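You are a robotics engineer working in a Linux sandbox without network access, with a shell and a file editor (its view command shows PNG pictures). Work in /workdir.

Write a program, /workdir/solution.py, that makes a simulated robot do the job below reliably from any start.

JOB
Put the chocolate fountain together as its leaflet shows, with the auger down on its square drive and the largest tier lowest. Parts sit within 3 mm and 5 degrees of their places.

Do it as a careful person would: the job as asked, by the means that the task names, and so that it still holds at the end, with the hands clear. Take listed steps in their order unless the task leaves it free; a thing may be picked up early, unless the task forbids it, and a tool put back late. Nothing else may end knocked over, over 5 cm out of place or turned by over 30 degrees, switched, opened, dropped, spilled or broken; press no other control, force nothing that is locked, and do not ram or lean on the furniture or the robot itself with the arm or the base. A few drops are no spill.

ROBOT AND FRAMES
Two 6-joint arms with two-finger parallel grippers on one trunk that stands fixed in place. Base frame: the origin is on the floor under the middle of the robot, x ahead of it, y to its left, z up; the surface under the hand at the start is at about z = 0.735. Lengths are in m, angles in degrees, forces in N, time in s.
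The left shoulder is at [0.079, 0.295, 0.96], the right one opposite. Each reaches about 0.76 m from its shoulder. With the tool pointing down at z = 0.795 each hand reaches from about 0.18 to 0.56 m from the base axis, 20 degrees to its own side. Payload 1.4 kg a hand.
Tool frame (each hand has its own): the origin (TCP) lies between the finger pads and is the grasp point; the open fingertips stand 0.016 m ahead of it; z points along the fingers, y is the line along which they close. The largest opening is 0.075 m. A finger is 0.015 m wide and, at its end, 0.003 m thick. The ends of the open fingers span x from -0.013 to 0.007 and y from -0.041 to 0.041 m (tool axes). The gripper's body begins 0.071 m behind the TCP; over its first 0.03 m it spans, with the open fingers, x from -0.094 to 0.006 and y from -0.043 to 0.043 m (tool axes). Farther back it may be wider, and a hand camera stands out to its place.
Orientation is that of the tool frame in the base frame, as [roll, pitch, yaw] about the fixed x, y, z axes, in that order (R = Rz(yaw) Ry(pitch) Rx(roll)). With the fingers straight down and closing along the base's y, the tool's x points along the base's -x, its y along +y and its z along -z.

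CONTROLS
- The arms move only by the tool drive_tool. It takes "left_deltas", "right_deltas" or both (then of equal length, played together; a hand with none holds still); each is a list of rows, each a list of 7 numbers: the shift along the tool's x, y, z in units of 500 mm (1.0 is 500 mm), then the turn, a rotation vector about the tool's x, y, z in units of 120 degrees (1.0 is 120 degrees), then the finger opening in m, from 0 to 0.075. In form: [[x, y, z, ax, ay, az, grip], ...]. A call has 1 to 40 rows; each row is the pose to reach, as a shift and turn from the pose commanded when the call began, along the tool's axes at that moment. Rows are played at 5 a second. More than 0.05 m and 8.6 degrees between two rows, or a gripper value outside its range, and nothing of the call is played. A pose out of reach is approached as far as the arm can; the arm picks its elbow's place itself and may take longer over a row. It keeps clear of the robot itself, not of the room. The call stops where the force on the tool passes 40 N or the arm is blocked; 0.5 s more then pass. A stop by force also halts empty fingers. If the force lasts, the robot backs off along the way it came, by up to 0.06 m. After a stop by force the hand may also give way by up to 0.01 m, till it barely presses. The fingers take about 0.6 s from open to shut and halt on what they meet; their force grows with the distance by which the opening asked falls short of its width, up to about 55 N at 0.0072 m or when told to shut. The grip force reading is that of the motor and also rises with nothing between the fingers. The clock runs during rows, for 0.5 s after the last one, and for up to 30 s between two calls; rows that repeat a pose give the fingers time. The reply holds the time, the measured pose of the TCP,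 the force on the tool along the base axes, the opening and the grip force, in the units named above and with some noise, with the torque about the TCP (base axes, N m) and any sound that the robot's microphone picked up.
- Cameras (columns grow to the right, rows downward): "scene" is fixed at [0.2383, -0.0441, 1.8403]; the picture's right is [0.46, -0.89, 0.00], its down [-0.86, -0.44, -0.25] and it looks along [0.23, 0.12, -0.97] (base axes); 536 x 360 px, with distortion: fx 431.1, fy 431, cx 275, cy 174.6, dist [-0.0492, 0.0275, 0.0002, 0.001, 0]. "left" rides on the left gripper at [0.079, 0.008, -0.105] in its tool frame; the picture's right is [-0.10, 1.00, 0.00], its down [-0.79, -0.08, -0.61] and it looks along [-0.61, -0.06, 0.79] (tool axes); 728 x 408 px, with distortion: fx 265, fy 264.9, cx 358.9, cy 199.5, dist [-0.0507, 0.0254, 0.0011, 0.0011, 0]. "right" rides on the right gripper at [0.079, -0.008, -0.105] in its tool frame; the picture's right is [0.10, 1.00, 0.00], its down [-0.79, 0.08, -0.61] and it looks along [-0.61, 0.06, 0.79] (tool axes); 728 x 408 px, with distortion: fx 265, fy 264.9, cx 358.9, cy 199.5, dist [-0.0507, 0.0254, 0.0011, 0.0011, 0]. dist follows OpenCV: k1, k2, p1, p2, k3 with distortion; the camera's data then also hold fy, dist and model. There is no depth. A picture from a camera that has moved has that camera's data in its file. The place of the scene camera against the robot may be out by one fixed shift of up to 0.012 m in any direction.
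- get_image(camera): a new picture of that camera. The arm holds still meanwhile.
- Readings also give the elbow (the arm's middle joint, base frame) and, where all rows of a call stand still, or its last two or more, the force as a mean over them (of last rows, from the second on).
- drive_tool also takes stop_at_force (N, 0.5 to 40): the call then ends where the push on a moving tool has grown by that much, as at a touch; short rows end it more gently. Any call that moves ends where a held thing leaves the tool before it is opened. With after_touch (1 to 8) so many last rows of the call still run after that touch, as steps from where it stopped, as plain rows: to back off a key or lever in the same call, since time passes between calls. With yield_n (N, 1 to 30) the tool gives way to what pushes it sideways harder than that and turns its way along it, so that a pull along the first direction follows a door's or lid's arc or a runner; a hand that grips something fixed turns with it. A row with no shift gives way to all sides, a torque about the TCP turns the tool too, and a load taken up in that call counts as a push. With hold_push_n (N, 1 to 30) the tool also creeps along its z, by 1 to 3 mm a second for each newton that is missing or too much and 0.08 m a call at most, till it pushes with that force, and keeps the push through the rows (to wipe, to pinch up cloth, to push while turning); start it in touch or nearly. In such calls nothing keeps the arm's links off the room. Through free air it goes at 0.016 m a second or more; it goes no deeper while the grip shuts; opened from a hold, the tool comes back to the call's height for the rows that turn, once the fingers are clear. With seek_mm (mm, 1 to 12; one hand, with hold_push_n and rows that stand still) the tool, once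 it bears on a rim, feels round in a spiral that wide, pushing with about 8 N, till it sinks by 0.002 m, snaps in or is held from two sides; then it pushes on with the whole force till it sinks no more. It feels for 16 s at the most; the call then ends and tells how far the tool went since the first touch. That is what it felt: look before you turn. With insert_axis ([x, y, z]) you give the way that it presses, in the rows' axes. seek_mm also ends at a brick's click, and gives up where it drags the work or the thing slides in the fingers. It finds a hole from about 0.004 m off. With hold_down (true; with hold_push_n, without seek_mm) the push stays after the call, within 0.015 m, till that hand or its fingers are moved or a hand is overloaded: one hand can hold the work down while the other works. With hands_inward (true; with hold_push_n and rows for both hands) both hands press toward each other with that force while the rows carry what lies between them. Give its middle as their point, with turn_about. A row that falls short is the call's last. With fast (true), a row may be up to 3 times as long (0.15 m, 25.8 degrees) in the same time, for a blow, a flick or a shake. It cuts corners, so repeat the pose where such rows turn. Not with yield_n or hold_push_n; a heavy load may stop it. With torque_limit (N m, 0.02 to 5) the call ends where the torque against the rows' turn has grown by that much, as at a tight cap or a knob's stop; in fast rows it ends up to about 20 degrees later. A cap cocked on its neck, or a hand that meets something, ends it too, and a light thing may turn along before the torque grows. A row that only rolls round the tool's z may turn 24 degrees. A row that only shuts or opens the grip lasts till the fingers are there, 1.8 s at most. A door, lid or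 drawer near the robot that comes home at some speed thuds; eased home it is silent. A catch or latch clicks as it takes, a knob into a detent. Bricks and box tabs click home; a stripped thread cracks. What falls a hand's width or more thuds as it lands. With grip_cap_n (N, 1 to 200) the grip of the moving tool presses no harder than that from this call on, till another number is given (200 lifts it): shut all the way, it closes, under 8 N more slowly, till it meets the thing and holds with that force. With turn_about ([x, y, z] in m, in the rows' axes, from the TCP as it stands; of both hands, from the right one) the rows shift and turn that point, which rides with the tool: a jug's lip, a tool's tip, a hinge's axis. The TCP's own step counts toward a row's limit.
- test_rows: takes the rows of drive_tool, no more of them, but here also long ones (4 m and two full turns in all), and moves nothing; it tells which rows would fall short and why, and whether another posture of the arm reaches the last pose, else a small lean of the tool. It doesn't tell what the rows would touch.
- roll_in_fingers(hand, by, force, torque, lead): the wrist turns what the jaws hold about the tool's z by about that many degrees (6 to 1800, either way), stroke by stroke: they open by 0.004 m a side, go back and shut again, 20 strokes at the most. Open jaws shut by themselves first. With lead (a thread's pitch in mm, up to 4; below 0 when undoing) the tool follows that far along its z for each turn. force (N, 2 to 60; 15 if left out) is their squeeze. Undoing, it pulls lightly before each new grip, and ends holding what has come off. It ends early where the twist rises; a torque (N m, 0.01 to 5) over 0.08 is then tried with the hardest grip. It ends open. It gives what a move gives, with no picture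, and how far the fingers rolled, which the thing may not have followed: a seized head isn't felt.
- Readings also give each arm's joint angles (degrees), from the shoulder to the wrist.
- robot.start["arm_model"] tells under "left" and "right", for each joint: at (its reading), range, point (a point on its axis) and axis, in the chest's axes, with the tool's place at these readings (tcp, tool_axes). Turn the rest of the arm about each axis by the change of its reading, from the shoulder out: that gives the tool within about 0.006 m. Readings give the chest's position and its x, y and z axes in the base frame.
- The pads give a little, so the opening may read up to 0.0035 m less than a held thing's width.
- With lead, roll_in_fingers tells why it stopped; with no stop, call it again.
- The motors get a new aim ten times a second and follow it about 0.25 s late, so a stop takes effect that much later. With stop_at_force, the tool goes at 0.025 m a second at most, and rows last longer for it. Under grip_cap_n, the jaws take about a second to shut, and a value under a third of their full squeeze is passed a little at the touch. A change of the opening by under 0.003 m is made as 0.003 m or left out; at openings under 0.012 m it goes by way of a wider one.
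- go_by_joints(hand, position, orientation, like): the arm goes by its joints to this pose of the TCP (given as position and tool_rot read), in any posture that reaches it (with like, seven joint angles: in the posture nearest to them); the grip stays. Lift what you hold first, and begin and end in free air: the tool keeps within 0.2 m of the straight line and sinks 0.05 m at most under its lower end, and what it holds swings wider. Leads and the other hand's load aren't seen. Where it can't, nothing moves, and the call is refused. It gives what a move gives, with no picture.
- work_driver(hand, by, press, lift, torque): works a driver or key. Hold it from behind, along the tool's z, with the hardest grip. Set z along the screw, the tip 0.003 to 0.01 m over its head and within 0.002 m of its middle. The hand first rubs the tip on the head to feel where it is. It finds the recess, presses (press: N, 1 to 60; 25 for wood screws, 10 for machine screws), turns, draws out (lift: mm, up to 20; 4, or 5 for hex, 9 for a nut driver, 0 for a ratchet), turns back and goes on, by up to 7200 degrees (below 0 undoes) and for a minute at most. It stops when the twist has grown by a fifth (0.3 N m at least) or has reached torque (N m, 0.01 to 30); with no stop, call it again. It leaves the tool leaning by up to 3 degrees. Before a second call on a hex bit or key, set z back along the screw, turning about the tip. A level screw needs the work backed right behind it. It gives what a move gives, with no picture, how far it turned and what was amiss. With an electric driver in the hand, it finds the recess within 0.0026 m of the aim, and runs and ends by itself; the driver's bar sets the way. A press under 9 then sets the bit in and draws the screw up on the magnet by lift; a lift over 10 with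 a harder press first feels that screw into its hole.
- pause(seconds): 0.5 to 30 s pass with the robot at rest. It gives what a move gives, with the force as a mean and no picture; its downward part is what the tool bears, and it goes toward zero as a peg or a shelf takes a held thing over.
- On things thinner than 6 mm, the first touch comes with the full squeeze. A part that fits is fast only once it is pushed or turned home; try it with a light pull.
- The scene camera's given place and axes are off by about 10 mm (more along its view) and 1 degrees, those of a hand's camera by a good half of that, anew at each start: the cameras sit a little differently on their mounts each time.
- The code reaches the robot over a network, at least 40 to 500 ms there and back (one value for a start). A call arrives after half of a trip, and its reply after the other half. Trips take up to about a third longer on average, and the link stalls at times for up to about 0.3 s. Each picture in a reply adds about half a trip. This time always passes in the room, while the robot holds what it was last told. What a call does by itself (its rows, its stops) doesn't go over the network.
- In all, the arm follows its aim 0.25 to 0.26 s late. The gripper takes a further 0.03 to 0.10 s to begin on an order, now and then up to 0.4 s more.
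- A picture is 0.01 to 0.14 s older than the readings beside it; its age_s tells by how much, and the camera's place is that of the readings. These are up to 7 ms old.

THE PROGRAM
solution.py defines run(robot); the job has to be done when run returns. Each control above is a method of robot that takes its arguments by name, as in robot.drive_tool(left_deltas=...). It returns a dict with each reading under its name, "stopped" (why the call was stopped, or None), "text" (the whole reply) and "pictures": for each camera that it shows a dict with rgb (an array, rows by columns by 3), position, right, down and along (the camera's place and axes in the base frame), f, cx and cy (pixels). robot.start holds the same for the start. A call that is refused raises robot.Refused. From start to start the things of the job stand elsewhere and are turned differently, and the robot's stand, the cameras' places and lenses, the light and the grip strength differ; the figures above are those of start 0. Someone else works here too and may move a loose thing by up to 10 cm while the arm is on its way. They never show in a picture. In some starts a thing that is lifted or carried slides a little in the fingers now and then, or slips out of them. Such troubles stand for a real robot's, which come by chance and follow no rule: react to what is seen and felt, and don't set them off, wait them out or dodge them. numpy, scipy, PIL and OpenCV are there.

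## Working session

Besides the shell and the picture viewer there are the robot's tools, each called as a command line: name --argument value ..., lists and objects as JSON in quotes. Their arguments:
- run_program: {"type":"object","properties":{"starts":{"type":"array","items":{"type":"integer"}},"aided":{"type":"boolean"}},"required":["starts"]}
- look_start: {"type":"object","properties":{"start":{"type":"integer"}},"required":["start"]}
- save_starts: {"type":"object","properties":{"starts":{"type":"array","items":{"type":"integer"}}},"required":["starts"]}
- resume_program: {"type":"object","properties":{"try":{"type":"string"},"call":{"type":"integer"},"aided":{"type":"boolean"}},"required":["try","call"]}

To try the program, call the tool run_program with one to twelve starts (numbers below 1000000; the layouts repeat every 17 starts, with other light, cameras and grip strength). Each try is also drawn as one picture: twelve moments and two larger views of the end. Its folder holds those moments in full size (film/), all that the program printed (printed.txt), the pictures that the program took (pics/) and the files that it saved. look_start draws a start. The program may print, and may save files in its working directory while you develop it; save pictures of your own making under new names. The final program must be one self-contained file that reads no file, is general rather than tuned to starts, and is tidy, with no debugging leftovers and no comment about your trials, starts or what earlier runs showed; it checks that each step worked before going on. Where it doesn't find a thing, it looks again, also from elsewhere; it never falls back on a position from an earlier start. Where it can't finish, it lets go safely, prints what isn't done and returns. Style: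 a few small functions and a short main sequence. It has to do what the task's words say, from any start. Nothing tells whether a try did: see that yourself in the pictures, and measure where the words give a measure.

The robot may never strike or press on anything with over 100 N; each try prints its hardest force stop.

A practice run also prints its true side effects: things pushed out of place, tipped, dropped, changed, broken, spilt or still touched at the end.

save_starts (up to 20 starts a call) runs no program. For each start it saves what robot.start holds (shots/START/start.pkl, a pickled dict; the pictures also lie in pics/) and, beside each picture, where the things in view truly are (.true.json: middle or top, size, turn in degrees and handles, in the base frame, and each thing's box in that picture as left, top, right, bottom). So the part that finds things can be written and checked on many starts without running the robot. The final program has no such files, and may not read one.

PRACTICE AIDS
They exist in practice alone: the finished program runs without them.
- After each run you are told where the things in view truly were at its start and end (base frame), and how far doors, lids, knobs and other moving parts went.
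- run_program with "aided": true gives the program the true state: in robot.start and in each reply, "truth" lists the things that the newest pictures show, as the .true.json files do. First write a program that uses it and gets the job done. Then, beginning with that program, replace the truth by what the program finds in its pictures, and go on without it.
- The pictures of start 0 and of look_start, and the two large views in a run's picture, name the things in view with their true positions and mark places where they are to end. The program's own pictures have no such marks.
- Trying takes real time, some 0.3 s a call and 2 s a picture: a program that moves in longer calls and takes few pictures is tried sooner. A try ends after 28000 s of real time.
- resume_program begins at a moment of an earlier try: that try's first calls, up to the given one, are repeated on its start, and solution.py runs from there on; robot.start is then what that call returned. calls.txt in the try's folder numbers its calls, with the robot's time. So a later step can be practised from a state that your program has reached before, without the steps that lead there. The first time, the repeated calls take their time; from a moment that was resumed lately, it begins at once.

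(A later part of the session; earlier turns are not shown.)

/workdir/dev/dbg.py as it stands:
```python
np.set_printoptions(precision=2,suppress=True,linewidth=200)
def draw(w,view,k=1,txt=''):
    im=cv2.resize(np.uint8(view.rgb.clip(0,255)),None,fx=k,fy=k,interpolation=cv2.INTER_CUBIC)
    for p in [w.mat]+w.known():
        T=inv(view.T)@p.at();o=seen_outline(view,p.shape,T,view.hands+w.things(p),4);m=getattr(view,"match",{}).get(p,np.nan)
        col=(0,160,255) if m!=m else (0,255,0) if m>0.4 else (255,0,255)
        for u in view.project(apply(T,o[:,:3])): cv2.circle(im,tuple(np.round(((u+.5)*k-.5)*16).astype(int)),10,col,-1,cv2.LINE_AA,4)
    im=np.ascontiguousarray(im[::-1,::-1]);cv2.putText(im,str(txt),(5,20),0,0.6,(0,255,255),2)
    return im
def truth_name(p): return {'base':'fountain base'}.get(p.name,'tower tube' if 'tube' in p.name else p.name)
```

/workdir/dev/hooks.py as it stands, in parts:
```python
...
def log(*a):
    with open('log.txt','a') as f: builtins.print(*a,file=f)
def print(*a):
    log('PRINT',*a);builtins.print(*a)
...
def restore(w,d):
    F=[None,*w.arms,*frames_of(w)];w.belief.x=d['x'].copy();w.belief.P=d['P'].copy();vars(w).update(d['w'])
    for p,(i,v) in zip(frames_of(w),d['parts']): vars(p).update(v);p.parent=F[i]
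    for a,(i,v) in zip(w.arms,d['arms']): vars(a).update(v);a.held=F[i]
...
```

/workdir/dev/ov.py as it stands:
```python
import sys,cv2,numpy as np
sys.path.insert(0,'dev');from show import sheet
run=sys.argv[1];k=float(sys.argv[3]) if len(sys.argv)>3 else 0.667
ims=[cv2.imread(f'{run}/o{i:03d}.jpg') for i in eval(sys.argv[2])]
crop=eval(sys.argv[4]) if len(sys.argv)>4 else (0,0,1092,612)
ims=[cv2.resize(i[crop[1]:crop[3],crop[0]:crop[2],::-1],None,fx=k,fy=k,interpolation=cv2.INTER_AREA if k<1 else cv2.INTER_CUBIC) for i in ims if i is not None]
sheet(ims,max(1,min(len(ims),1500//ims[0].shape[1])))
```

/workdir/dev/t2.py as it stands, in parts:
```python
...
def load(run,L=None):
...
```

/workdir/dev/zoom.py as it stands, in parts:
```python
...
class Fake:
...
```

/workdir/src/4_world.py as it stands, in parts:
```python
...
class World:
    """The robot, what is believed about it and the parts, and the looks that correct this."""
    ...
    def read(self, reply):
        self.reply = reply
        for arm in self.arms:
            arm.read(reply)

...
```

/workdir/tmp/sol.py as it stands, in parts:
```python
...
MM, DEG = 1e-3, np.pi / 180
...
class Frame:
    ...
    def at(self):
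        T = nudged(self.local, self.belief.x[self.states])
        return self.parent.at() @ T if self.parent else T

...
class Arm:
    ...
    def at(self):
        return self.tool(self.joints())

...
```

```bash
cd /workdir; cat > dev/lg.sh <<'E'
# lg.sh run from to : log without drive lines unless D=1
f=runs/$1/log.txt; sed -n "/$2/,/${3:-ZZZZ}/p" $f | if [ -z "$D" ]; then grep -v '^  drive' ; else cat; fi | sed 's/  */ /g; s/\[ /[/g' | cut -c1-${W:-170} | head -${N:-100}
E
chmod +x dev/lg.sh; grep -v '^  drive\|look\|TRUTH\|DESC' runs/012_start33/log.txt | sed 's/  */ /g; s/array//g' | cut -c1-200 | head -48; grep -n "TRUTH auger" runs/012_start33/log.txt | head -30
```

```text
SURVEY c0 rt0
 = survey [('base', [0.49, -0.129, 0.778], 1), ('basin', [0.521, 0.229, 0.763], 0), ('auger', [0.512, 0.004, 0.833], 0), ('lower tube', [0.354, -0.19, 0.777], 0), ('large tier', [0.519, -0.378, 0.763]
PICK basin c22 rt58
PLAN basin c22 rt62
 = plan ('left', 'tilts', [40, 39], 'q', [([ 10., 35., 120., -14., 89., -1.]), ([46., 56., 65., 20., 86., -3.])], 'cost 3.1', '')
PLACE left c32 rt93
PLAN basin c32 rt93
 = plan ('left', 'tilts', [39, 39], 'q', [([ 10., 27., 117., -1., 90., -1.]), ([46., 57., 65., 20., 86., -3.])], 'cost 1.6', '')
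RELEASE left c50 rt157
 = place basin@[ 0.6 -0.1 0.1] t[-0. 0.1]
MEASURE_DRIVE c55 rt166
 = measure_drive 3.701815423083966
PICK auger c58 rt175
PLAN auger c58 rt177
 = plan ('right', 'tilts', [50, 50], 'q', [([35., 31., 93., 7., 93., 3.]), ([ 18., 11., 106., 16., 77., -10.])], 'cost 1.0', '')
PLACE right c68 rt199
PLAN auger c68 rt199
 = plan ('right', 'tilts', [49, 49], 'q', [([35., 28., 85., 19., 93., 3.]), ([ 18., 11., 105., 17., 78., -10.])], 'cost 0.5', '')
RELEASE right c105 rt335
 = place auger@[-0. -0.2 0.1] t[-0.3 -0. ] y-0
PICK lower tube c110 rt346
PLAN lower tube c110 rt348
 = plan ('right', 'tilts', [63, 62], 'q', [([ 45., 21., 147., -12., 149., 61.]), ([ 21., 18., 135., -34., 87., -1.])], 'cost 2.2', '')
PLACE right c120 rt371
PLAN lower tube c120 rt372
 = plan ('right', 'tilts', [62, 62], 'q', [([ 45., 8., 143., 5., 148., 61.]), ([ 20., 19., 133., -33., 87., -1.])], 'cost 0.8', '')
PRINT lower tube: it doesn't go down
PLACE right c210 rt789
PLAN lower tube c210 rt790
 = plan ('right', 'tilts', [70, 67], 'q', [([ 21., 20., 139., -48., 87., -1.]), ([ 21., 21., 138., -45., 88., -1.])], 'cost 0.8', '')
RELEASE right c237 rt873
 = place lower tube@[-0.1 -0.1 0.2] t[-0.7 -0.4]
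PICK large tier c242 rt881
PLAN large tier c242 rt882
 = plan ('right', 'tilts', [55, 55], 'q', [([-15., 36., 128., -35., 70., -15.]), ([ 27., 19., 126., -18., 106., 12.])], 'cost 2.7', '')
PLACE right c252 rt903
PLAN large tier c252 rt903
 = plan ('right', 'tilts', [54, 55], 'q', [([-15., 25., 127., -23., 70., -15.]), ([ 27., 19., 126., -17., 105., 12.])], 'cost 1.6', '')
PRINT large tier: it doesn't go down
PLACE right c305 rt1146
PLAN large tier c305 rt1146
 = plan ('right', 'tilts', [26, 18], 'q', [([23., 33., 62., 61., 97., 13.]), ([ 59., 63., 54., 46., 87., -11.])], 'cost inf', 'STAGE [[0. 0. 1. ]\n [0.33 0.16 0.75]]')
RELEASE right c321 rt1227
 = place large tier@[-156.8 287.5 -90. ] t[ 0. -0.3]
PICK large tier c325 rt1235
PLAN large tier c325 rt1237
 = plan ('left', 'tilts', [57, 58], 'q', [([ 5., 26., 138., 11., 33., -83.]), ([ 47., 42., 91., -10., 93., 3.])], 'cost 2.4', '')
PLACE left c335 rt1266
6:      TRUTH auger (0.515, 0.0, 0.833) 0 -90.0
130:      TRUTH auger (0.491, -0.133, 0.895) 0 -91.0
162:      TRUTH auger (0.493, -0.133, 0.895) 1 -90.0
167:      TRUTH auger (0.496, -0.131, 0.895) 4 -88.0
172:      TRUTH auger (0.493, -0.133, 0.895) 1 -88.0
175:      TRUTH auger (0.497, -0.131, 0.895) 5 -88.0
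180:      TRUTH auger (0.494, -0.133, 0.895) 2 -88.0
184:      TRUTH auger (0.496, -0.132, 0.895) 4 -88.0
189:      TRUTH auger (0.493, -0.133, 0.895) 2 -88.0
194:      TRUTH auger (0.494, -0.131, 0.895) 3 -88.0
201:      TRUTH auger (0.493, -0.132, 0.895) 1 -88.0
204:      TRUTH auger (0.495, -0.133, 0.895) 3 -88.0
206:      TRUTH auger (0.496, -0.131, 0.895) 4 -88.0
212:      TRUTH auger (0.491, -0.133, 0.895) 0 -88.0
216:      TRUTH auger (0.496, -0.131, 0.895) 4 -88.0
221:      TRUTH auger (0.493, -0.133, 0.895) 1 -88.0
226:      TRUTH auger (0.495, -0.132, 0.895) 3 -88.0
236:      TRUTH auger (0.489, -0.136, 0.895) 3 -88.0
238:      TRUTH auger (0.491, -0.135, 0.895) 1 -88.0
240:      TRUTH auger (0.493, -0.135, 0.895) 2 -88.0
242:      TRUTH auger (0.495, -0.135, 0.895) 3 -88.0
249:      TRUTH auger (0.493, -0.135, 0.895) 2 -88.0
252:      TRUTH auger (0.494, -0.133, 0.895) 2 -88.0
265:      TRUTH auger (0.491, -0.133, 0.895) 0 -88.0
272:      TRUTH auger (0.493, -0.133, 0.895) 1 -88.0
281:      TRUTH auger (0.538, -0.138, 0.886) 0 179.0
342:      TRUTH auger (0.542, -0.136, 0.886) 3 179.0
347:      TRUTH auger (0.535, -0.138, 0.886) 2 179.0
349:      TRUTH auger (0.538, -0.138, 0.886) 0 179.0
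351:      TRUTH auger (0.541, -0.136, 0.886) 2 179.0
```

View /workdir/runs/012_start33/film.png

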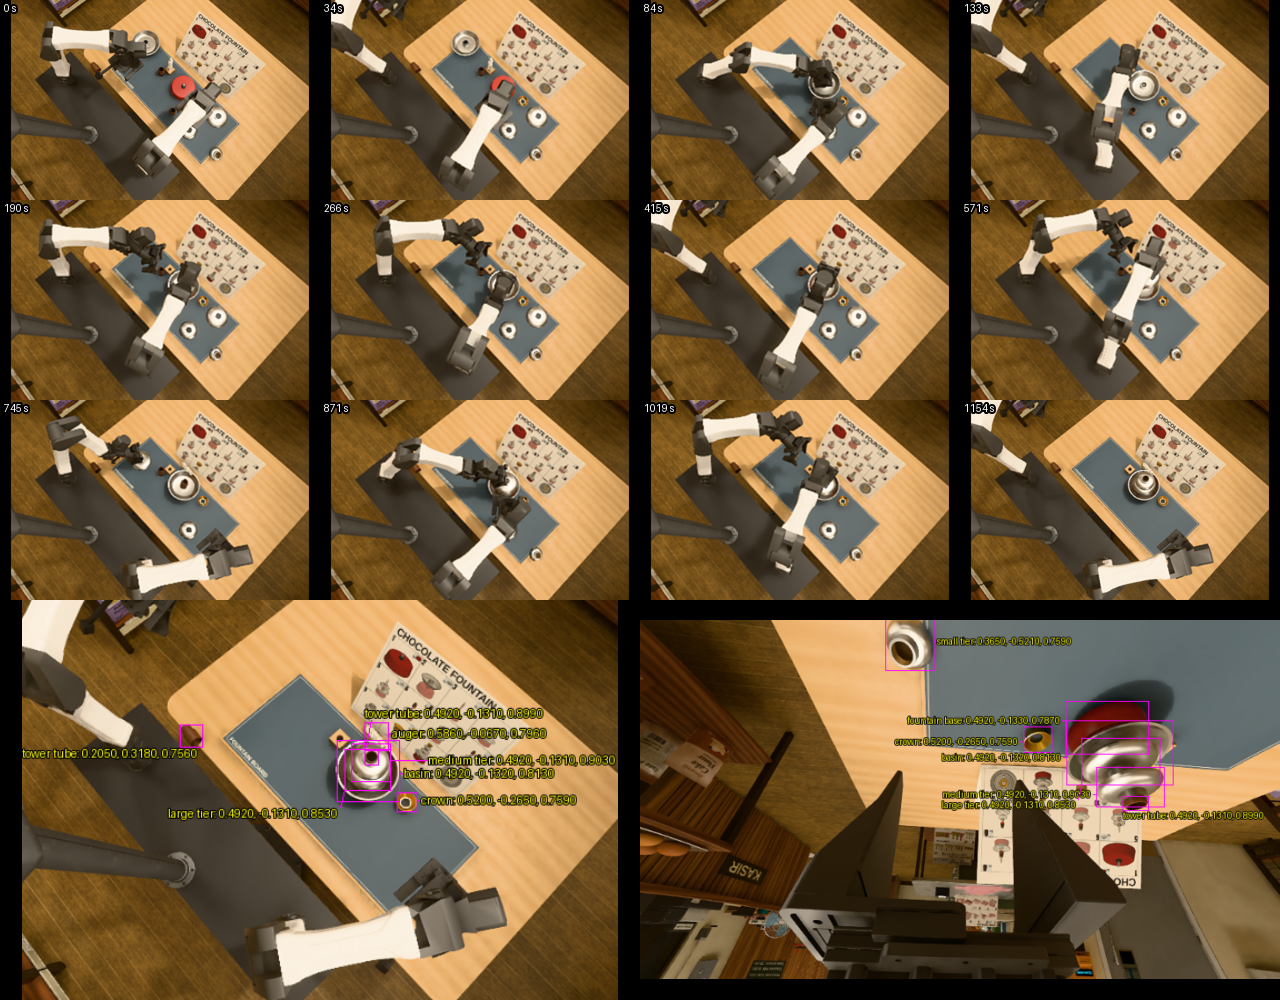

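```bash
cd /workdir && f=runs/012_start33/log.txt; sed -n '150,215p;258,284p' $f | sed 's/  */ /g; s/\[ /[/g; s/lower tube//; s/ e \[[^]]*\]//' | cut -c1-150
```

```text
PLACE right c120 rt371
PLAN  c120 rt372
 = plan ('right', 'tilts', [62, 62], 'q', [array([45., 8., 143., 5., 148., 61.]), array([20., 19., 133., -33., 87., -1.])], 'cost 0.8', '')
 drive r t238/380 [485 -133 1051] L [0. 0. 0.] F [1 1 1] g31.8/52 @[-0.6 0.6 179.6] t[0.5 -0.1] T[496 -131 1030]/0 
 drive l t242/387 [448 14 965] L [0. 0. 0.] F [2 0 0] g74.9/0 T[496 -131 1030]/0 
 look 41 r c123 lowe:94 d [0. 0. 0.] @[-0.3 0.3 179.6] t[0.3 -0.1] dh[0.2 -0.1 0. -0.1 -0.1]
 look 42 l c124 basi:34 auge:38 lowe:70 medi:86 mat:67 d [0.4 -0.1 0.2] @[0.9 0.5 180.9] t[-0. -0.2] dh[0.1 -0. 0. -0. -0.1]
DESCEND right c124 rt390
 drive r t245/394 [486 -134 1051] L [0. 0. 0.] F [2 0 2] g31.5/51 @[-0.4 -0.4 180.2] t[0.6 0. ] T[495 -132 1029]/1 
 drive r t248/397 [485 -133 1037] L [0.2 0.1 -0. ] F [2 1 1] g31.5/52 @[-0.6 0.9 165.7] t[0.4 -0.2] T[495 -132 1014]/1 
 drive r t250/400 [486 -134 1019] L [0.4 -0.2 -0. ] F [2 2 1] g31.5/52 @[0.4 -0.1 147.9] t[0.7 -0.1] T[496 -131 997]/1 
 drive r t252/403 [486 -134 1000] L [0.2 -0.2 -0. ] F [0 0 0] g31.5/52 @[0.4 -0.2 128.8] t[0.6 0.1] T[496 -132 978]/1 
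 TRUTH auger (0.493, -0.133, 0.895) 1 -90.0
 drive r t254/408 [486 -134 982] L [0.1 -0.1 -0. ] F [1 0 -1] g31.5/52 @[-0.2 -0.4 110.4] t[0.6 -0.1] T[496 -132 960]/1 
 drive r t256/413 [487 -133 964] L [0.1 0.1 -0. ] F [0 0 0] g31.5/52 @[0.7 0.3 92.7] t[0.7 0. ] T[496 -132 942]/1 
 drive r t259/419 [486 -133 946] L [-0.1 -0.1 -0. ] F [1 1 0] g31.5/52 @[0.5 0.2 75.2] t[0.5 -0.1] T[496 -132 924]/1 
 drive r t261/425 [486 -133 928] L [-0.3 -0.1 -0. ] F [0 -1 0] g31.5/53 @[0.1 0.2 56.8] t[0.7 -0. ] T[496 -132 906]/1 
 TRUTH auger (0.496, -0.131, 0.895) 4 -88.0
 drive r t263/430 [487 -134 920] L [-0.4 -0.2 -0. ] F [-2 -1 5] g31.5/52 @[2.6 0.2 49.2] t[-0.6 -0.5] T[497 -132 899]/1 
 look 43 r c134 basi:72 auge:45 lowe:89 midd:93 mat:100 d [-0.6 1. 0.9] @[2.3 1.4 50.1] t[-0.6 -0.7] dh[0.3 0.1 0. 0.1 -0.1]
 look 44 l c135 basi:34 auge:34 lowe:84 medi:86 mat:50 d [-0.2 0.1 0.1] @[2.2 1.3 50. ] t[-0.6 -0.7] dh[-0. 0. -0. -0. 0.]
DESCEND right c135 rt434
 TRUTH auger (0.493, -0.133, 0.895) 1 -88.0
 drive r t266/441 [484 -134 921] L [-0.4 -0.2 -0. ] F [0 0 -2] g31.5/52 @[-2. -0.9 49.5] t[1.4 0.1] T[494 -133 898]/2 
 drive r t269/447 [485 -133 922] L [0.4 0.1 0. ] F [-2 -2 -1] g31.5/52 @[-1.3 0.3 51.3] t[1.2 0.2] T[496 -134 901]/2 
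 TRUTH auger (0.497, -0.131, 0.895) 5 -88.0
 drive r t271/454 [487 -132 919] L [0.9 0. -0. ] F [-4 -2 7] g31.5/52 @[2.3 1.6 47.8] t[-0.3 -0.6] T[497 -131 897]/0 
 look 45 r c139 basi:77 auge:38 lowe:87 midd:91 mat:98 d [0.1 0.1 0.3] @[2.5 1.6 48.1] t[-0.2 -0.6] dh[0. 0.1 0. 0.1 0. ]
 look 46 l c140 basi:33 auge:34 lowe:87 medi:89 mat:46 d [0. 0.2 0.1] @[2.5 1.5 48. ] t[-0.2 -0.6] dh[-0. 0. -0. 0. 0.]
DESCEND right c140 rt457
 TRUTH auger (0.494, -0.133, 0.895) 2 -88.0
 drive r t274/465 [485 -132 918] L [0.9 0. -0. ] F [-1 -1 -1] g31.5/53 @[-1.1 1.4 47.2] t[1.4 -0. ] T[495 -133 896]/2 
 drive r t276/471 [486 -133 920] L [1.4 -0.5 0. ] F [0 0 0] g31.5/52 @[0.1 -0.1 49.1] t[1.2 0.3] T[496 -133 898]/2 
 drive r t278/477 [486 -134 920] L [1.3 -0.5 -0. ] F [-2 0 2] g31.5/52 @[1.2 -0.2 49.4] t[0.5 0. ] T[497 -133 898]/1 
 TRUTH auger (0.496, -0.132, 0.895) 4 -88.0
 drive r t281/483 [487 -132 921] L [0.9 -0.4 -0. ] F [-3 -1 2] g31.5/52 @[2. 2.1 49.9] t[-0.1 -0.4] T[497 -132 899]/1 
 look 47 r c145 basi:74 auge:50 lowe:90 midd:95 mat:96 d [0.2 -0.9 -0.1] @[2.2 1.2 49.8] t[0. -0.4] dh[0. 0.1 0. 0.1 0. ]
 look 48 l c146 basi:33 auge:33 lowe:88 medi:89 mat:48 d [0. 0.2 -0. ] @[2.1 1.2 49.8] t[0. -0.4] dh[-0. 0. 0. -0. 0.]
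DESCEND right c146 rt486
 TRUTH auger (0.493, -0.133, 0.895) 2 -88.0
 drive r t284/494 [485 -134 921] L [0.9 -0.4 -0. ] F [1 0 0] g31.5/52 @[-0.9 -1.1 49.6] t[1.3 0.3] T[495 -133 898]/2 
 drive r t286/500 [485 -134 923] L [1. 0.2 0. ] F [1 0 0] g31.5/52 @[-0.3 -0.6 51.9] t[1. 0.3] T[496 -133 901]/2 
 drive r t288/507 [485 -133 923] L [0.9 0.6 0. ] F [1 0 0] g31.5/52 @[-0.1 0.2 52.2] t[0.9 0.2] T[496 -132 901]/1 
 drive r t290/512 [485 -132 920] L [0.7 0.7 -0. ] F [0 0 0] g31.5/52 @[-0.6 1.1 49.4] t[0.7 0. ] T[495 -132 899]/1 
 TRUTH auger (0.494, -0.131, 0.895) 3 -88.0
 drive r t293/518 [486 -132 919] L [0.7 0.4 -0. ] F [-3 0 2] g31.5/52 @[0.4 1.1 47.5] t[0.6 0. ] T[496 -132 896]/1 
 drive r t295/524 [486 -132 918] L [0.3 0.1 -0. ] F [-3 0 4] g31.5/52 @[1.2 1.8 47.4] t[0.1 -0.2] T[496 -131 897]/1 
 drive r t297/530 [486 -131 917] L [-0.5 -0.4 -0. ] F [-3 -1 1] g31.5/52 @[1.2 2.5 46.6] t[-0.3 -0.4] T[496 -130 896]/0 
 look 49 r c154 basi:76 auge:24 lowe:89 midd:92 mat:99 d [-0.1 0.2 0.2] @[1.3 2.8 46.8] t[-0.2 -0.5] dh[0. 0.1 -0. 0.1 -0. ]
 look 50 l c155 basi:30 auge:43 lowe:84 medi:87 mat:49 d [0. 0.1 0.4] @[-0.2 2.6 40.5] t[0.2 -0.3] dh[-1.1 1. -6.1 0.1 0.4]
DESCEND right c155 rt535
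 TRUTH auger (0.493, -0.132, 0.895) 1 -88.0
 drive r t300/540 [484 -134 918] L [-0.5 -0.4 -0. ] F [1 0 -1] g31.5/52 @[-2. -0.3 41.4] t[0.8 0.1] T[494 -132 896]/1 
 drive r t303/545 [485 -135 920] L [0. -0.6 0. ] F [0 0 -1] g31.5/52 @[-1.1 -1.2 43.3] t[0.7 0. ] T[495 -132 898]/1 
 TRUTH auger (0.495, -0.133, 0.895) 3 -88.0
 drive r t305/550 [486 -134 920] L [0.1 -0.3 -0. ] F [-2 0 2] g31.5/52 @[0. -0.7 43.1] t[0.4 0.1] T[496 -132 899]/0 
 TRUTH auger (0.496, -0.131, 0.895) 4 -88.0
 drive r t307/556 [487 -133 920] L [-0.2 -0.2 -0. ] F [-4 0 4] g31.5/52 @[1.6 0.5 43.7] t[-0.4 -0.3] T[497 -132 899]/0 
 drive r t309/561 [487 -132 920] L [-1.2 -0.6 -0. ] F [-3 -2 4] g31.5/52 @[1.7 1.9 43.3] t[-0.8 -0.7] T[498 -131 900]/1 
 look 51 r c161 basi:76 auge:40 lowe:91 midd:95 mat:100 d [0.4 0.1 1.1] @[3.2 1.9 50.2] t[-0.4 -0.3] dh[0.6 -0.8 5.8 0.2 0.7]
 look 52 l c162 basi:33 auge:41 lowe:85 medi:89 mat:49 d [-0. 0.2 0. ] @[3.4 1.9 50.5] t[-0.8 -0.6] dh[0.1 -0. 0.1 -0.1 -0.4]
DESCEND right c162 rt565
 TRUTH auger (0.491, -0.133, 0.895) 0 -88.0
 drive r t313/571 [482 -135 921] L [-1.2 -0.6 -0. ] F [0 0 -1] g31.5/52 @[-3.5 -1.2 50.2] t[1.1 0.1] T[491 -133 898]/1 
 drive r t315/575 [484 -136 924] L [-0. -0.2 0. ] F [0 1 -1] g31.5/52 @[-1.6 -2.2 52.7] t[0.9 0.3] T[493 -134 900]/1 
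 drive r t317/579 [484 -134 925] L [0.3 0.7 0. ] F [-2 -1 0] g31.5/52 @[-1. -0.9 54. ] t[0.9 0.2] T[494 -134 902]/1 
 drive r t376/719 [484 -134 879] L [0.9 0.3 -0. ] F [-5 -1 3] g31.5/52 @[1.2 -0.4 8.4] t[-0.2 -0.3] T[494 -133 858]/1 
 drive r t378/725 [485 -134 878] L [0.7 0. -0. ] F [-6 -2 4] g31.5/52 @[2.8 0.4 7. ] t[-0.7 -0.4] T[495 -132 857]/3 
 drive r t380/731 [486 -134 878] L [-0. -0.6 -0. ] F [-6 -3 5] g31.5/52 @[4.2 0.4 7.5] t[-1.2 -0.7] T[495 -132 857]/3 
 drive r t382/736 [486 -134 877] L [-1.3 -1.2 -0. ] F [-6 -2 5] g31.5/53 @[3.6 0.6 6.6] t[-1.3 -0.7] T[495 -132 857]/3 
 look 59 r c200 basi:57 auge:57 lowe:89 midd:95 mat:100 d [0.6 1.2 1.2] @[1.3 0.6 8. ] t[2.3 0.4] dh[-3.2 2.4 0.2 2.4 3.3]
 look 60 l c201 basi:73 auge:54 lowe:94 medi:93 mat:9 d [0.2 -0.2 0.1] @[1.2 0.5 8. ] t[2.4 0.5] dh[-0.2 0.1 -0. 0.1 0.1]
DESCEND right c201 rt740
 TRUTH auger (0.491, -0.133, 0.895) 0 -88.0
 drive r t386/747 [482 -136 880] L [-1.3 -1.2 -0. ] F [1 1 0] g31.5/52 @[-0.8 -2.4 10.1] t[0.1 -0.2] T[491 -135 858]/1 
 drive r t388/752 [481 -134 880] L [-0.9 -0.3 0. ] F [0 0 0] g31.5/52 @[-1.3 -1. 10.2] t[-0. -0.1] T[491 -135 858]/1 
 drive r t390/756 [481 -134 880] L [-0.3 0.1 0. ] F [-1 -1 0] g31.5/52 @[-1.4 -1.2 10.5] t[-0.1 -0. ] T[491 -135 859]/1 
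 drive r t392/760 [482 -134 881] L [0.3 0.6 0. ] F [0 0 2] g31.5/52 @[-0.5 -0.4 11. ] t[-0.2 -0. ] T[493 -134 860]/0 
 drive r t395/766 [483 -133 879] L [0.6 0.7 -0. ] F [-2 0 0] g31.5/52 @[0.6 0. 8.8] t[-0.3 -0.1] T[493 -133 857]/0 
 drive r t397/772 [483 -132 879] L [0.5 0.6 -0. ] F [-5 -2 4] g31.5/52 @[1. 1. 8.8] t[-1. -0.3] T[493 -133 858]/0 
 TRUTH auger (0.493, -0.133, 0.895) 1 -88.0
 drive r t399/778 [485 -133 879] L [0.1 0.2 -0. ] F [-5 -2 4] g31.5/52 @[3.2 0.5 9.1] t[-1.5 -0.6] T[494 -133 857]/1 
 drive r t401/784 [484 -132 878] L [-1. -0. -0.] F [-5 -2 5] g31.5/52 @[3.4 2.1 8.6] t[-1.9 -0.8] T[494 -133 857]/1 
 drive r t404/789 [485 -133 878] L [-2.3 -0.9 -0. ] F [-5 -2 5] g31.5/52 @[3.8 0.8 8.3] t[-2.3 -1. ] T[494 -132 857]/1 
PRINT : it doesn't go down
PLACE right c210 rt789
PLAN  c210 rt790
 = plan ('right', 'tilts', [70, 67], 'q', [array([21., 20., 139., -48., 87., -1.]), array([21., 21., 138., -45., 88., -1.])], 'cost 0.8', '')
 drive l t408/800 [303 440 1060] L [0. 0. 0.] F [1 -1 0] g74.9/0 T[494 -132 857]/1 
 TRUTH auger (0.538, -0.138, 0.886) 0 179.0
 drive r t415/814 [483 -134 1045] L [0. 0. 0.] F [-2 -1 -1] g31.5/52 @[0.9 -0.5 174.7] t[-0.4 -0.4] T[491 -136 1023]/11 
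 drive l t419/819 [445 16 964] L [0. 0. 0.] F [3 -2 1] g74.9/0 T[490 -136 1022]/11 
 look 61 r c214 lowe:72 d [0. -0. -0.] @[-5.2 -2.1 174.9] t[5.7 1.2] dh[-4.1 3.4 1.4 3.8 4.6]
```

```bash
cd /workdir && grep look runs/012_start33/log.txt | head -34 | sed 's/  */ /g; s/\[ /[/g' | cut -c1-150;  python3 dev/ov.py runs/012_start33 "[41,42,43,44]" 0.667
```

```text
 look 10 l c25 basi:89 auge:59 midd:68 mat:68 d [-2.4 1.9 1.4]
 look 11 l c27 basi:80 auge:63 d [-0.2 -0.5 -0.6]
 look 12 l c30 basi:76 auge:58 d [0.2 -0.5 0.4] basin@[30.9 357.9 -49.6] t[-0.1 0.1] dh[-0.3 0.1 0.2 0.1 0.1]
 look 13 l c32 basi:56 auge:56 midd:74 mat:41 d [-0.2 0.2 -0.9] basin@[25.4 359. 2.4] t[1.1 -0.3] dh[0.1 0. 0. 0. -0.3]
 look 14 l c35 base:87 basi:70 lowe:92 medi:96 smal:82 mat:0 d [-1. -1.4 0.7] basin@[-4.9 1.8 42.7] t[1. -0.6] dh[0. -0. 0. -0.2 -0.1]
 look 15 r c36 base:68 basi:63 lowe:64 midd:96 crow:64 mat:94 d [-0.1 -0.7 -1.1] basin@[-4. 1.4 42.1] t[0.9 -1.1] dh[1. 0.3 -0.6 0.4 0.2]
 look 16 l c49 base:82 basi:65 lowe:88 medi:85 smal:66 mat:0 d [0.8 -0. -0. ] basin@[0.7 -0.5 0.7] t[0.3 0.1] dh[-0.6 -0.2 0.6 -0.5 -0.8]
 look 17 r c50 base:59 basi:69 lowe:63 midd:97 crow:61 mat:96 d [0.1 -0.5 -0.2] basin@[0.5 -0.5 0.4] t[0.4 0. ] dh[-0. -0. -0. 0. 0.]
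 look 18 l c52 base:86 basi:66 lowe:87 medi:86 smal:60 mat:0 d [0.3 0.3 -0. ]
 look 19 l c54 basi:78 auge:71 lowe:83 larg:75 medi:97 smal:84 mat:35 d [-0.7 -1.1 0.3]
 look 20 r c55 base:55 basi:64 auge:90 lowe:65 midd:98 crow:60 mat:96 d [0. -0.1 -0.1]
 look 21 r c58 basi:85 lowe:84 larg:85 crow:71 mat:72 d [0.3 0.8 0.1]
 look 22 r c60 auge:67 mat:100 d [0.8 -0.6 1. ]
 look 23 r c62 auge:71 mat:100 d [-0.2 0.2 0.1]
 look 24 r c66 basi:73 auge:75 mat:94 d [-0. 0.8 0.1] auger@[22.1 134.3 -62.4] t[-0.3 -0.2] y-3 dh[-0.1 -0.5 -0.2 0.1 -0.4]
 look 25 r c68 auge:70 mat:100 d [-0.3 -0.1 -0.4] auger@[19.6 131.9 -9.7] t[0.2 0.2] y-3 dh[-0.1 0.3 0. 0.1 -0. ]
 look 26 r c71 auge:65 mat:99 d [-0.3 0.5 -0.1] auger@[0.5 -0.9 35.4] t[0.2 -0.2] y-0 dh[-0. 0.1 0.1 0.1 -0. ]
 look 27 l c72 basi:83 auge:71 lowe:84 medi:93 mat:59 d [0.8 -0. 0.5] auger@[3.2 -5.1 33.5] t[-0.3 1.5] y1 dh[2.3 -4.3 -1.9 -1.8 -0.4]
 look 28 r c82 auge:64 mat:99 d [0.3 0.2 0.1] auger@[3.4 6.9 19.1] t[-0.6 -2.3] y4 dh[-1.7 4.1 1.7 1.3 0.5]
 look 29 l c83 basi:79 auge:67 lowe:88 medi:93 mat:58 d [-0.2 0.4 -0.7] auger@[3.1 6.5 19.2] t[-0.5 -2.3] y5 dh[-0.2 -0.1 0.1 -0. 0.1]
 look 30 r c92 basi:46 auge:64 mat:100 d [0.3 0.1 0.3] auger@[4.8 1.8 17.6] t[-0.8 -0.8] y0 dh[-0.2 0.1 0.2 0.1 0. ]
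 look 31 l c93 basi:82 auge:67 lowe:89 medi:93 mat:59 d [0.1 0. -0.1] auger@[4.5 1.4 17.8] t[-0.8 -0.8] y0 dh[-0.2 -0.1 0.1 -0. 0. ]
 look 32 r c104 basi:82 auge:72 mat:99 d [-0.1 -0. -0.2] auger@[0.4 0. 0.9] t[-0.1 -0.4] y0 dh[-0.2 -0.1 0. 0. 0.1]
 look 33 l c105 basi:81 auge:71 lowe:86 medi:92 mat:61 d [0.1 0.1 -0.1] auger@[-0. -0.2 1. ] t[0. -0.4] y-0 dh[-0.3 -0.1 0. -0. 0.1]
 look 34 r c107 basi:82 auge:61 mat:100 d [0.6 -0.3 0.5]
 look 35 r c109 basi:80 auge:64 midd:82 mat:99 d [-0.5 1.1 -0.2]
 look 36 l c110 basi:87 auge:71 lowe:88 medi:93 mat:63 d [0. -0. -0.1]
 look 37 r c113 base:87 basi:56 auge:70 lowe:88 larg:84 medi:66 smal:65 mat:68 d [-0.3 -1.5 -0. ]
 look 38 r c115 base:72 basi:61 lowe:80 larg:69 medi:80 smal:64 mat:0 d [1.1 -0.4 0.7]
 look 39 r c118 base:74 basi:51 auge:75 lowe:89 larg:88 medi:89 smal:65 mat:14 d [0.6 0.2 0.6] lower tube@[-137.5 -57.5 -72. ] t[0. -0.1] dh[-0.2 0.3 
 look 40 r c120 base:73 basi:60 auge:72 lowe:89 larg:81 medi:71 smal:62 mat:65 d [-0.9 0. -0.7] lower tube@[-139.6 -58.4 -15.4] t[0.4 0.5] dh[0.1 -0. 
 look 41 r c123 lowe:94 d [0. 0. 0.] lower tube@[-0.3 0.3 179.6] t[0.3 -0.1] dh[0.2 -0.1 0. -0.1 -0.1]
 look 42 l c124 basi:34 auge:38 lowe:70 medi:86 mat:67 d [0.4 -0.1 0.2] lower tube@[0.9 0.5 180.9] t[-0. -0.2] dh[0.1 -0. 0. -0. -0.1]
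 look 43 r c134 basi:72 auge:45 lowe:89 midd:93 mat:100 d [-0.6 1. 0.9] lower tube@[2.3 1.4 50.1] t[-0.6 -0.7] dh[0.3 0.1 0. 0.1 -0.1]
```

View /workdir/tmp/a.png

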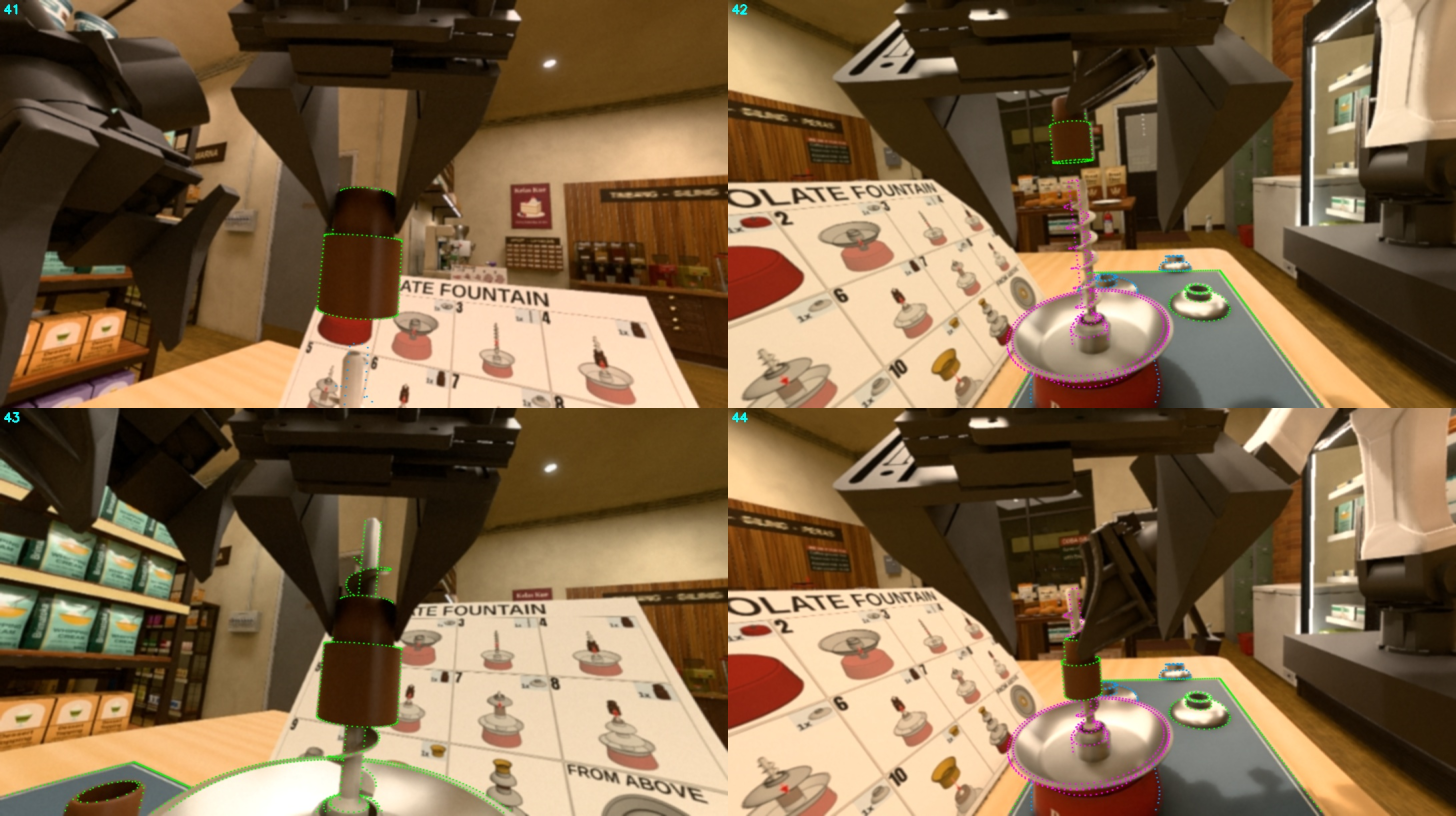

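```bash
cd /workdir && export OMP_NUM_THREADS=1 OPENBLAS_NUM_THREADS=1; python3 - <<'E'
exec(open('dev/zoom.py').read().split("if __name__")[0])
for n in (10,14,15,16,19,22,26,27,28,29,34,37,38,39,40,41,42,43):
    e=pickle.load(open('runs/012_start33/v%03d.pkl'%n,'rb'));w=World(Fake(e));restore(w,e['state']);B=w.base.at();x=w.belief.x
    print(n,(B[:3,3]/MM).round(1),(B[:2,2]/DEG).round(2),(w.mat.at()[:2,3]/MM).round(1),'sd',(np.sqrt(np.diag(w.belief.P)[w.base.states])/[MM,MM,MM,DEG,DEG,DEG]).round(2),'play r',(x[w.arms[1].play]/DEG).round(2))
E
python3 dev/ov.py runs/012_start33 "[14,27,37,38]" 0.667
```

```text
10 [ 489.3 -129.   747.3] [ 0.37 -0.4 ] [ 423.5 -122. ] sd [0.96 0.99 0.15 0.19 0.19 1.  ] play r [ 0.    0.   -0.    0.   -0.01  0.  ]
14 [ 489.4 -129.   747.3] [ 0.37 -0.4 ] [ 423.6 -122. ] sd [0.96 0.99 0.15 0.19 0.19 1.  ] play r [ 0.  0. -0.  0. -0.  0.]
15 [ 489.2 -129.   747.3] [ 0.4  -0.38] [ 423.5 -121.8] sd [0.95 0.98 0.14 0.18 0.18 1.  ] play r [ 0.  0. -0.  0. -0.  0.]
16 [ 489.2 -129.   747.3] [ 0.41 -0.41] [ 423.5 -121.8] sd [0.95 0.98 0.14 0.18 0.17 1.  ] play r [-0.04  0.03  0.03  0.03  0.05 -0.  ]
19 [ 488.9 -128.9  747.3] [ 0.47 -0.44] [ 423.3 -121.8] sd [0.8  0.82 0.13 0.16 0.15 0.99] play r [-0.09  0.03  0.03  0.02  0.09  0.01]
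22 [ 488.9 -128.9  747.3] [ 0.5  -0.45] [ 423.3 -121.8] sd [0.8  0.82 0.12 0.16 0.14 0.99] play r [ 0.  0. -0. -0.  0.  0.]
26 [ 488.9 -128.9  747.3] [ 0.46 -0.44] [ 423.3 -121.8] sd [0.8  0.82 0.12 0.15 0.14 0.99] play r [ 0.   -0.   -0.    0.01 -0.03 -0.02]
27 [ 488.9 -128.9  747.3] [ 0.46 -0.44] [ 423.3 -121.8] sd [0.8  0.82 0.12 0.15 0.14 0.99] play r [ 0.04 -0.    0.    0.03 -0.1  -0.07]
28 [ 488.9 -129.   747.3] [ 0.46 -0.42] [ 423.3 -121.8] sd [0.8  0.82 0.12 0.15 0.14 0.99] play r [ 0.01  0.    0.    0.01 -0.06 -0.04]
29 [ 488.9 -129.   747.3] [ 0.46 -0.42] [ 423.3 -121.8] sd [0.8  0.82 0.12 0.15 0.14 0.99] play r [ 0.02  0.01 -0.   -0.06 -0.08 -0.07]
34 [ 488.9 -129.   747.3] [ 0.46 -0.41] [ 423.3 -121.8] sd [0.8  0.82 0.12 0.15 0.13 0.99] play r [-0.01 -0.02 -0.    0.05 -0.01 -0.08]
37 [ 488.9 -128.9  747.3] [ 0.46 -0.41] [ 423.3 -121.8] sd [0.71 0.73 0.12 0.15 0.13 0.99] play r [ 0.  0.  0. -0. -0. -0.]
38 [ 491.8 -129.1  747.6] [ 1.33 -0.3 ] [ 423.3 -121.8] sd [0.96 0.82 0.22 0.16 0.2  0.99] play r [-0.02  0.    0.01  0.05  0.01 -0.03]
39 [ 492.2 -128.9  747.4] [ 1.15 -0.38] [ 423.3 -121.7] sd [0.87 0.81 0.2  0.14 0.17 0.98] play r [-0.18 -0.02 -0.01 -0.06  0.02  0.11]
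40 [ 492.2 -128.8  747.4] [ 1.09 -0.41] [ 423.3 -121.7] sd [0.86 0.8  0.2  0.12 0.16 0.98] play r [-0.1  -0.02 -0.02 -0.04  0.02  0.08]
41 [ 492.4 -128.9  747.5] [ 1.14 -0.42] [ 423.3 -121.7] sd [0.84 0.79 0.18 0.11 0.14 0.98] play r [ 0.    0.01  0.    0.02  0.   -0.  ]
42 [ 492.4 -128.9  747.5] [ 1.14 -0.42] [ 423.3 -121.7] sd [0.84 0.79 0.18 0.11 0.14 0.98] play r [ 0.    0.01  0.    0.02  0.   -0.  ]
43 [ 492.3 -128.9  747.5] [ 1.16 -0.42] [ 423.3 -121.7] sd [0.84 0.79 0.18 0.11 0.14 0.98] play r [-0.   -0.   -0.01 -0.01  0.01 -0.  ]
```

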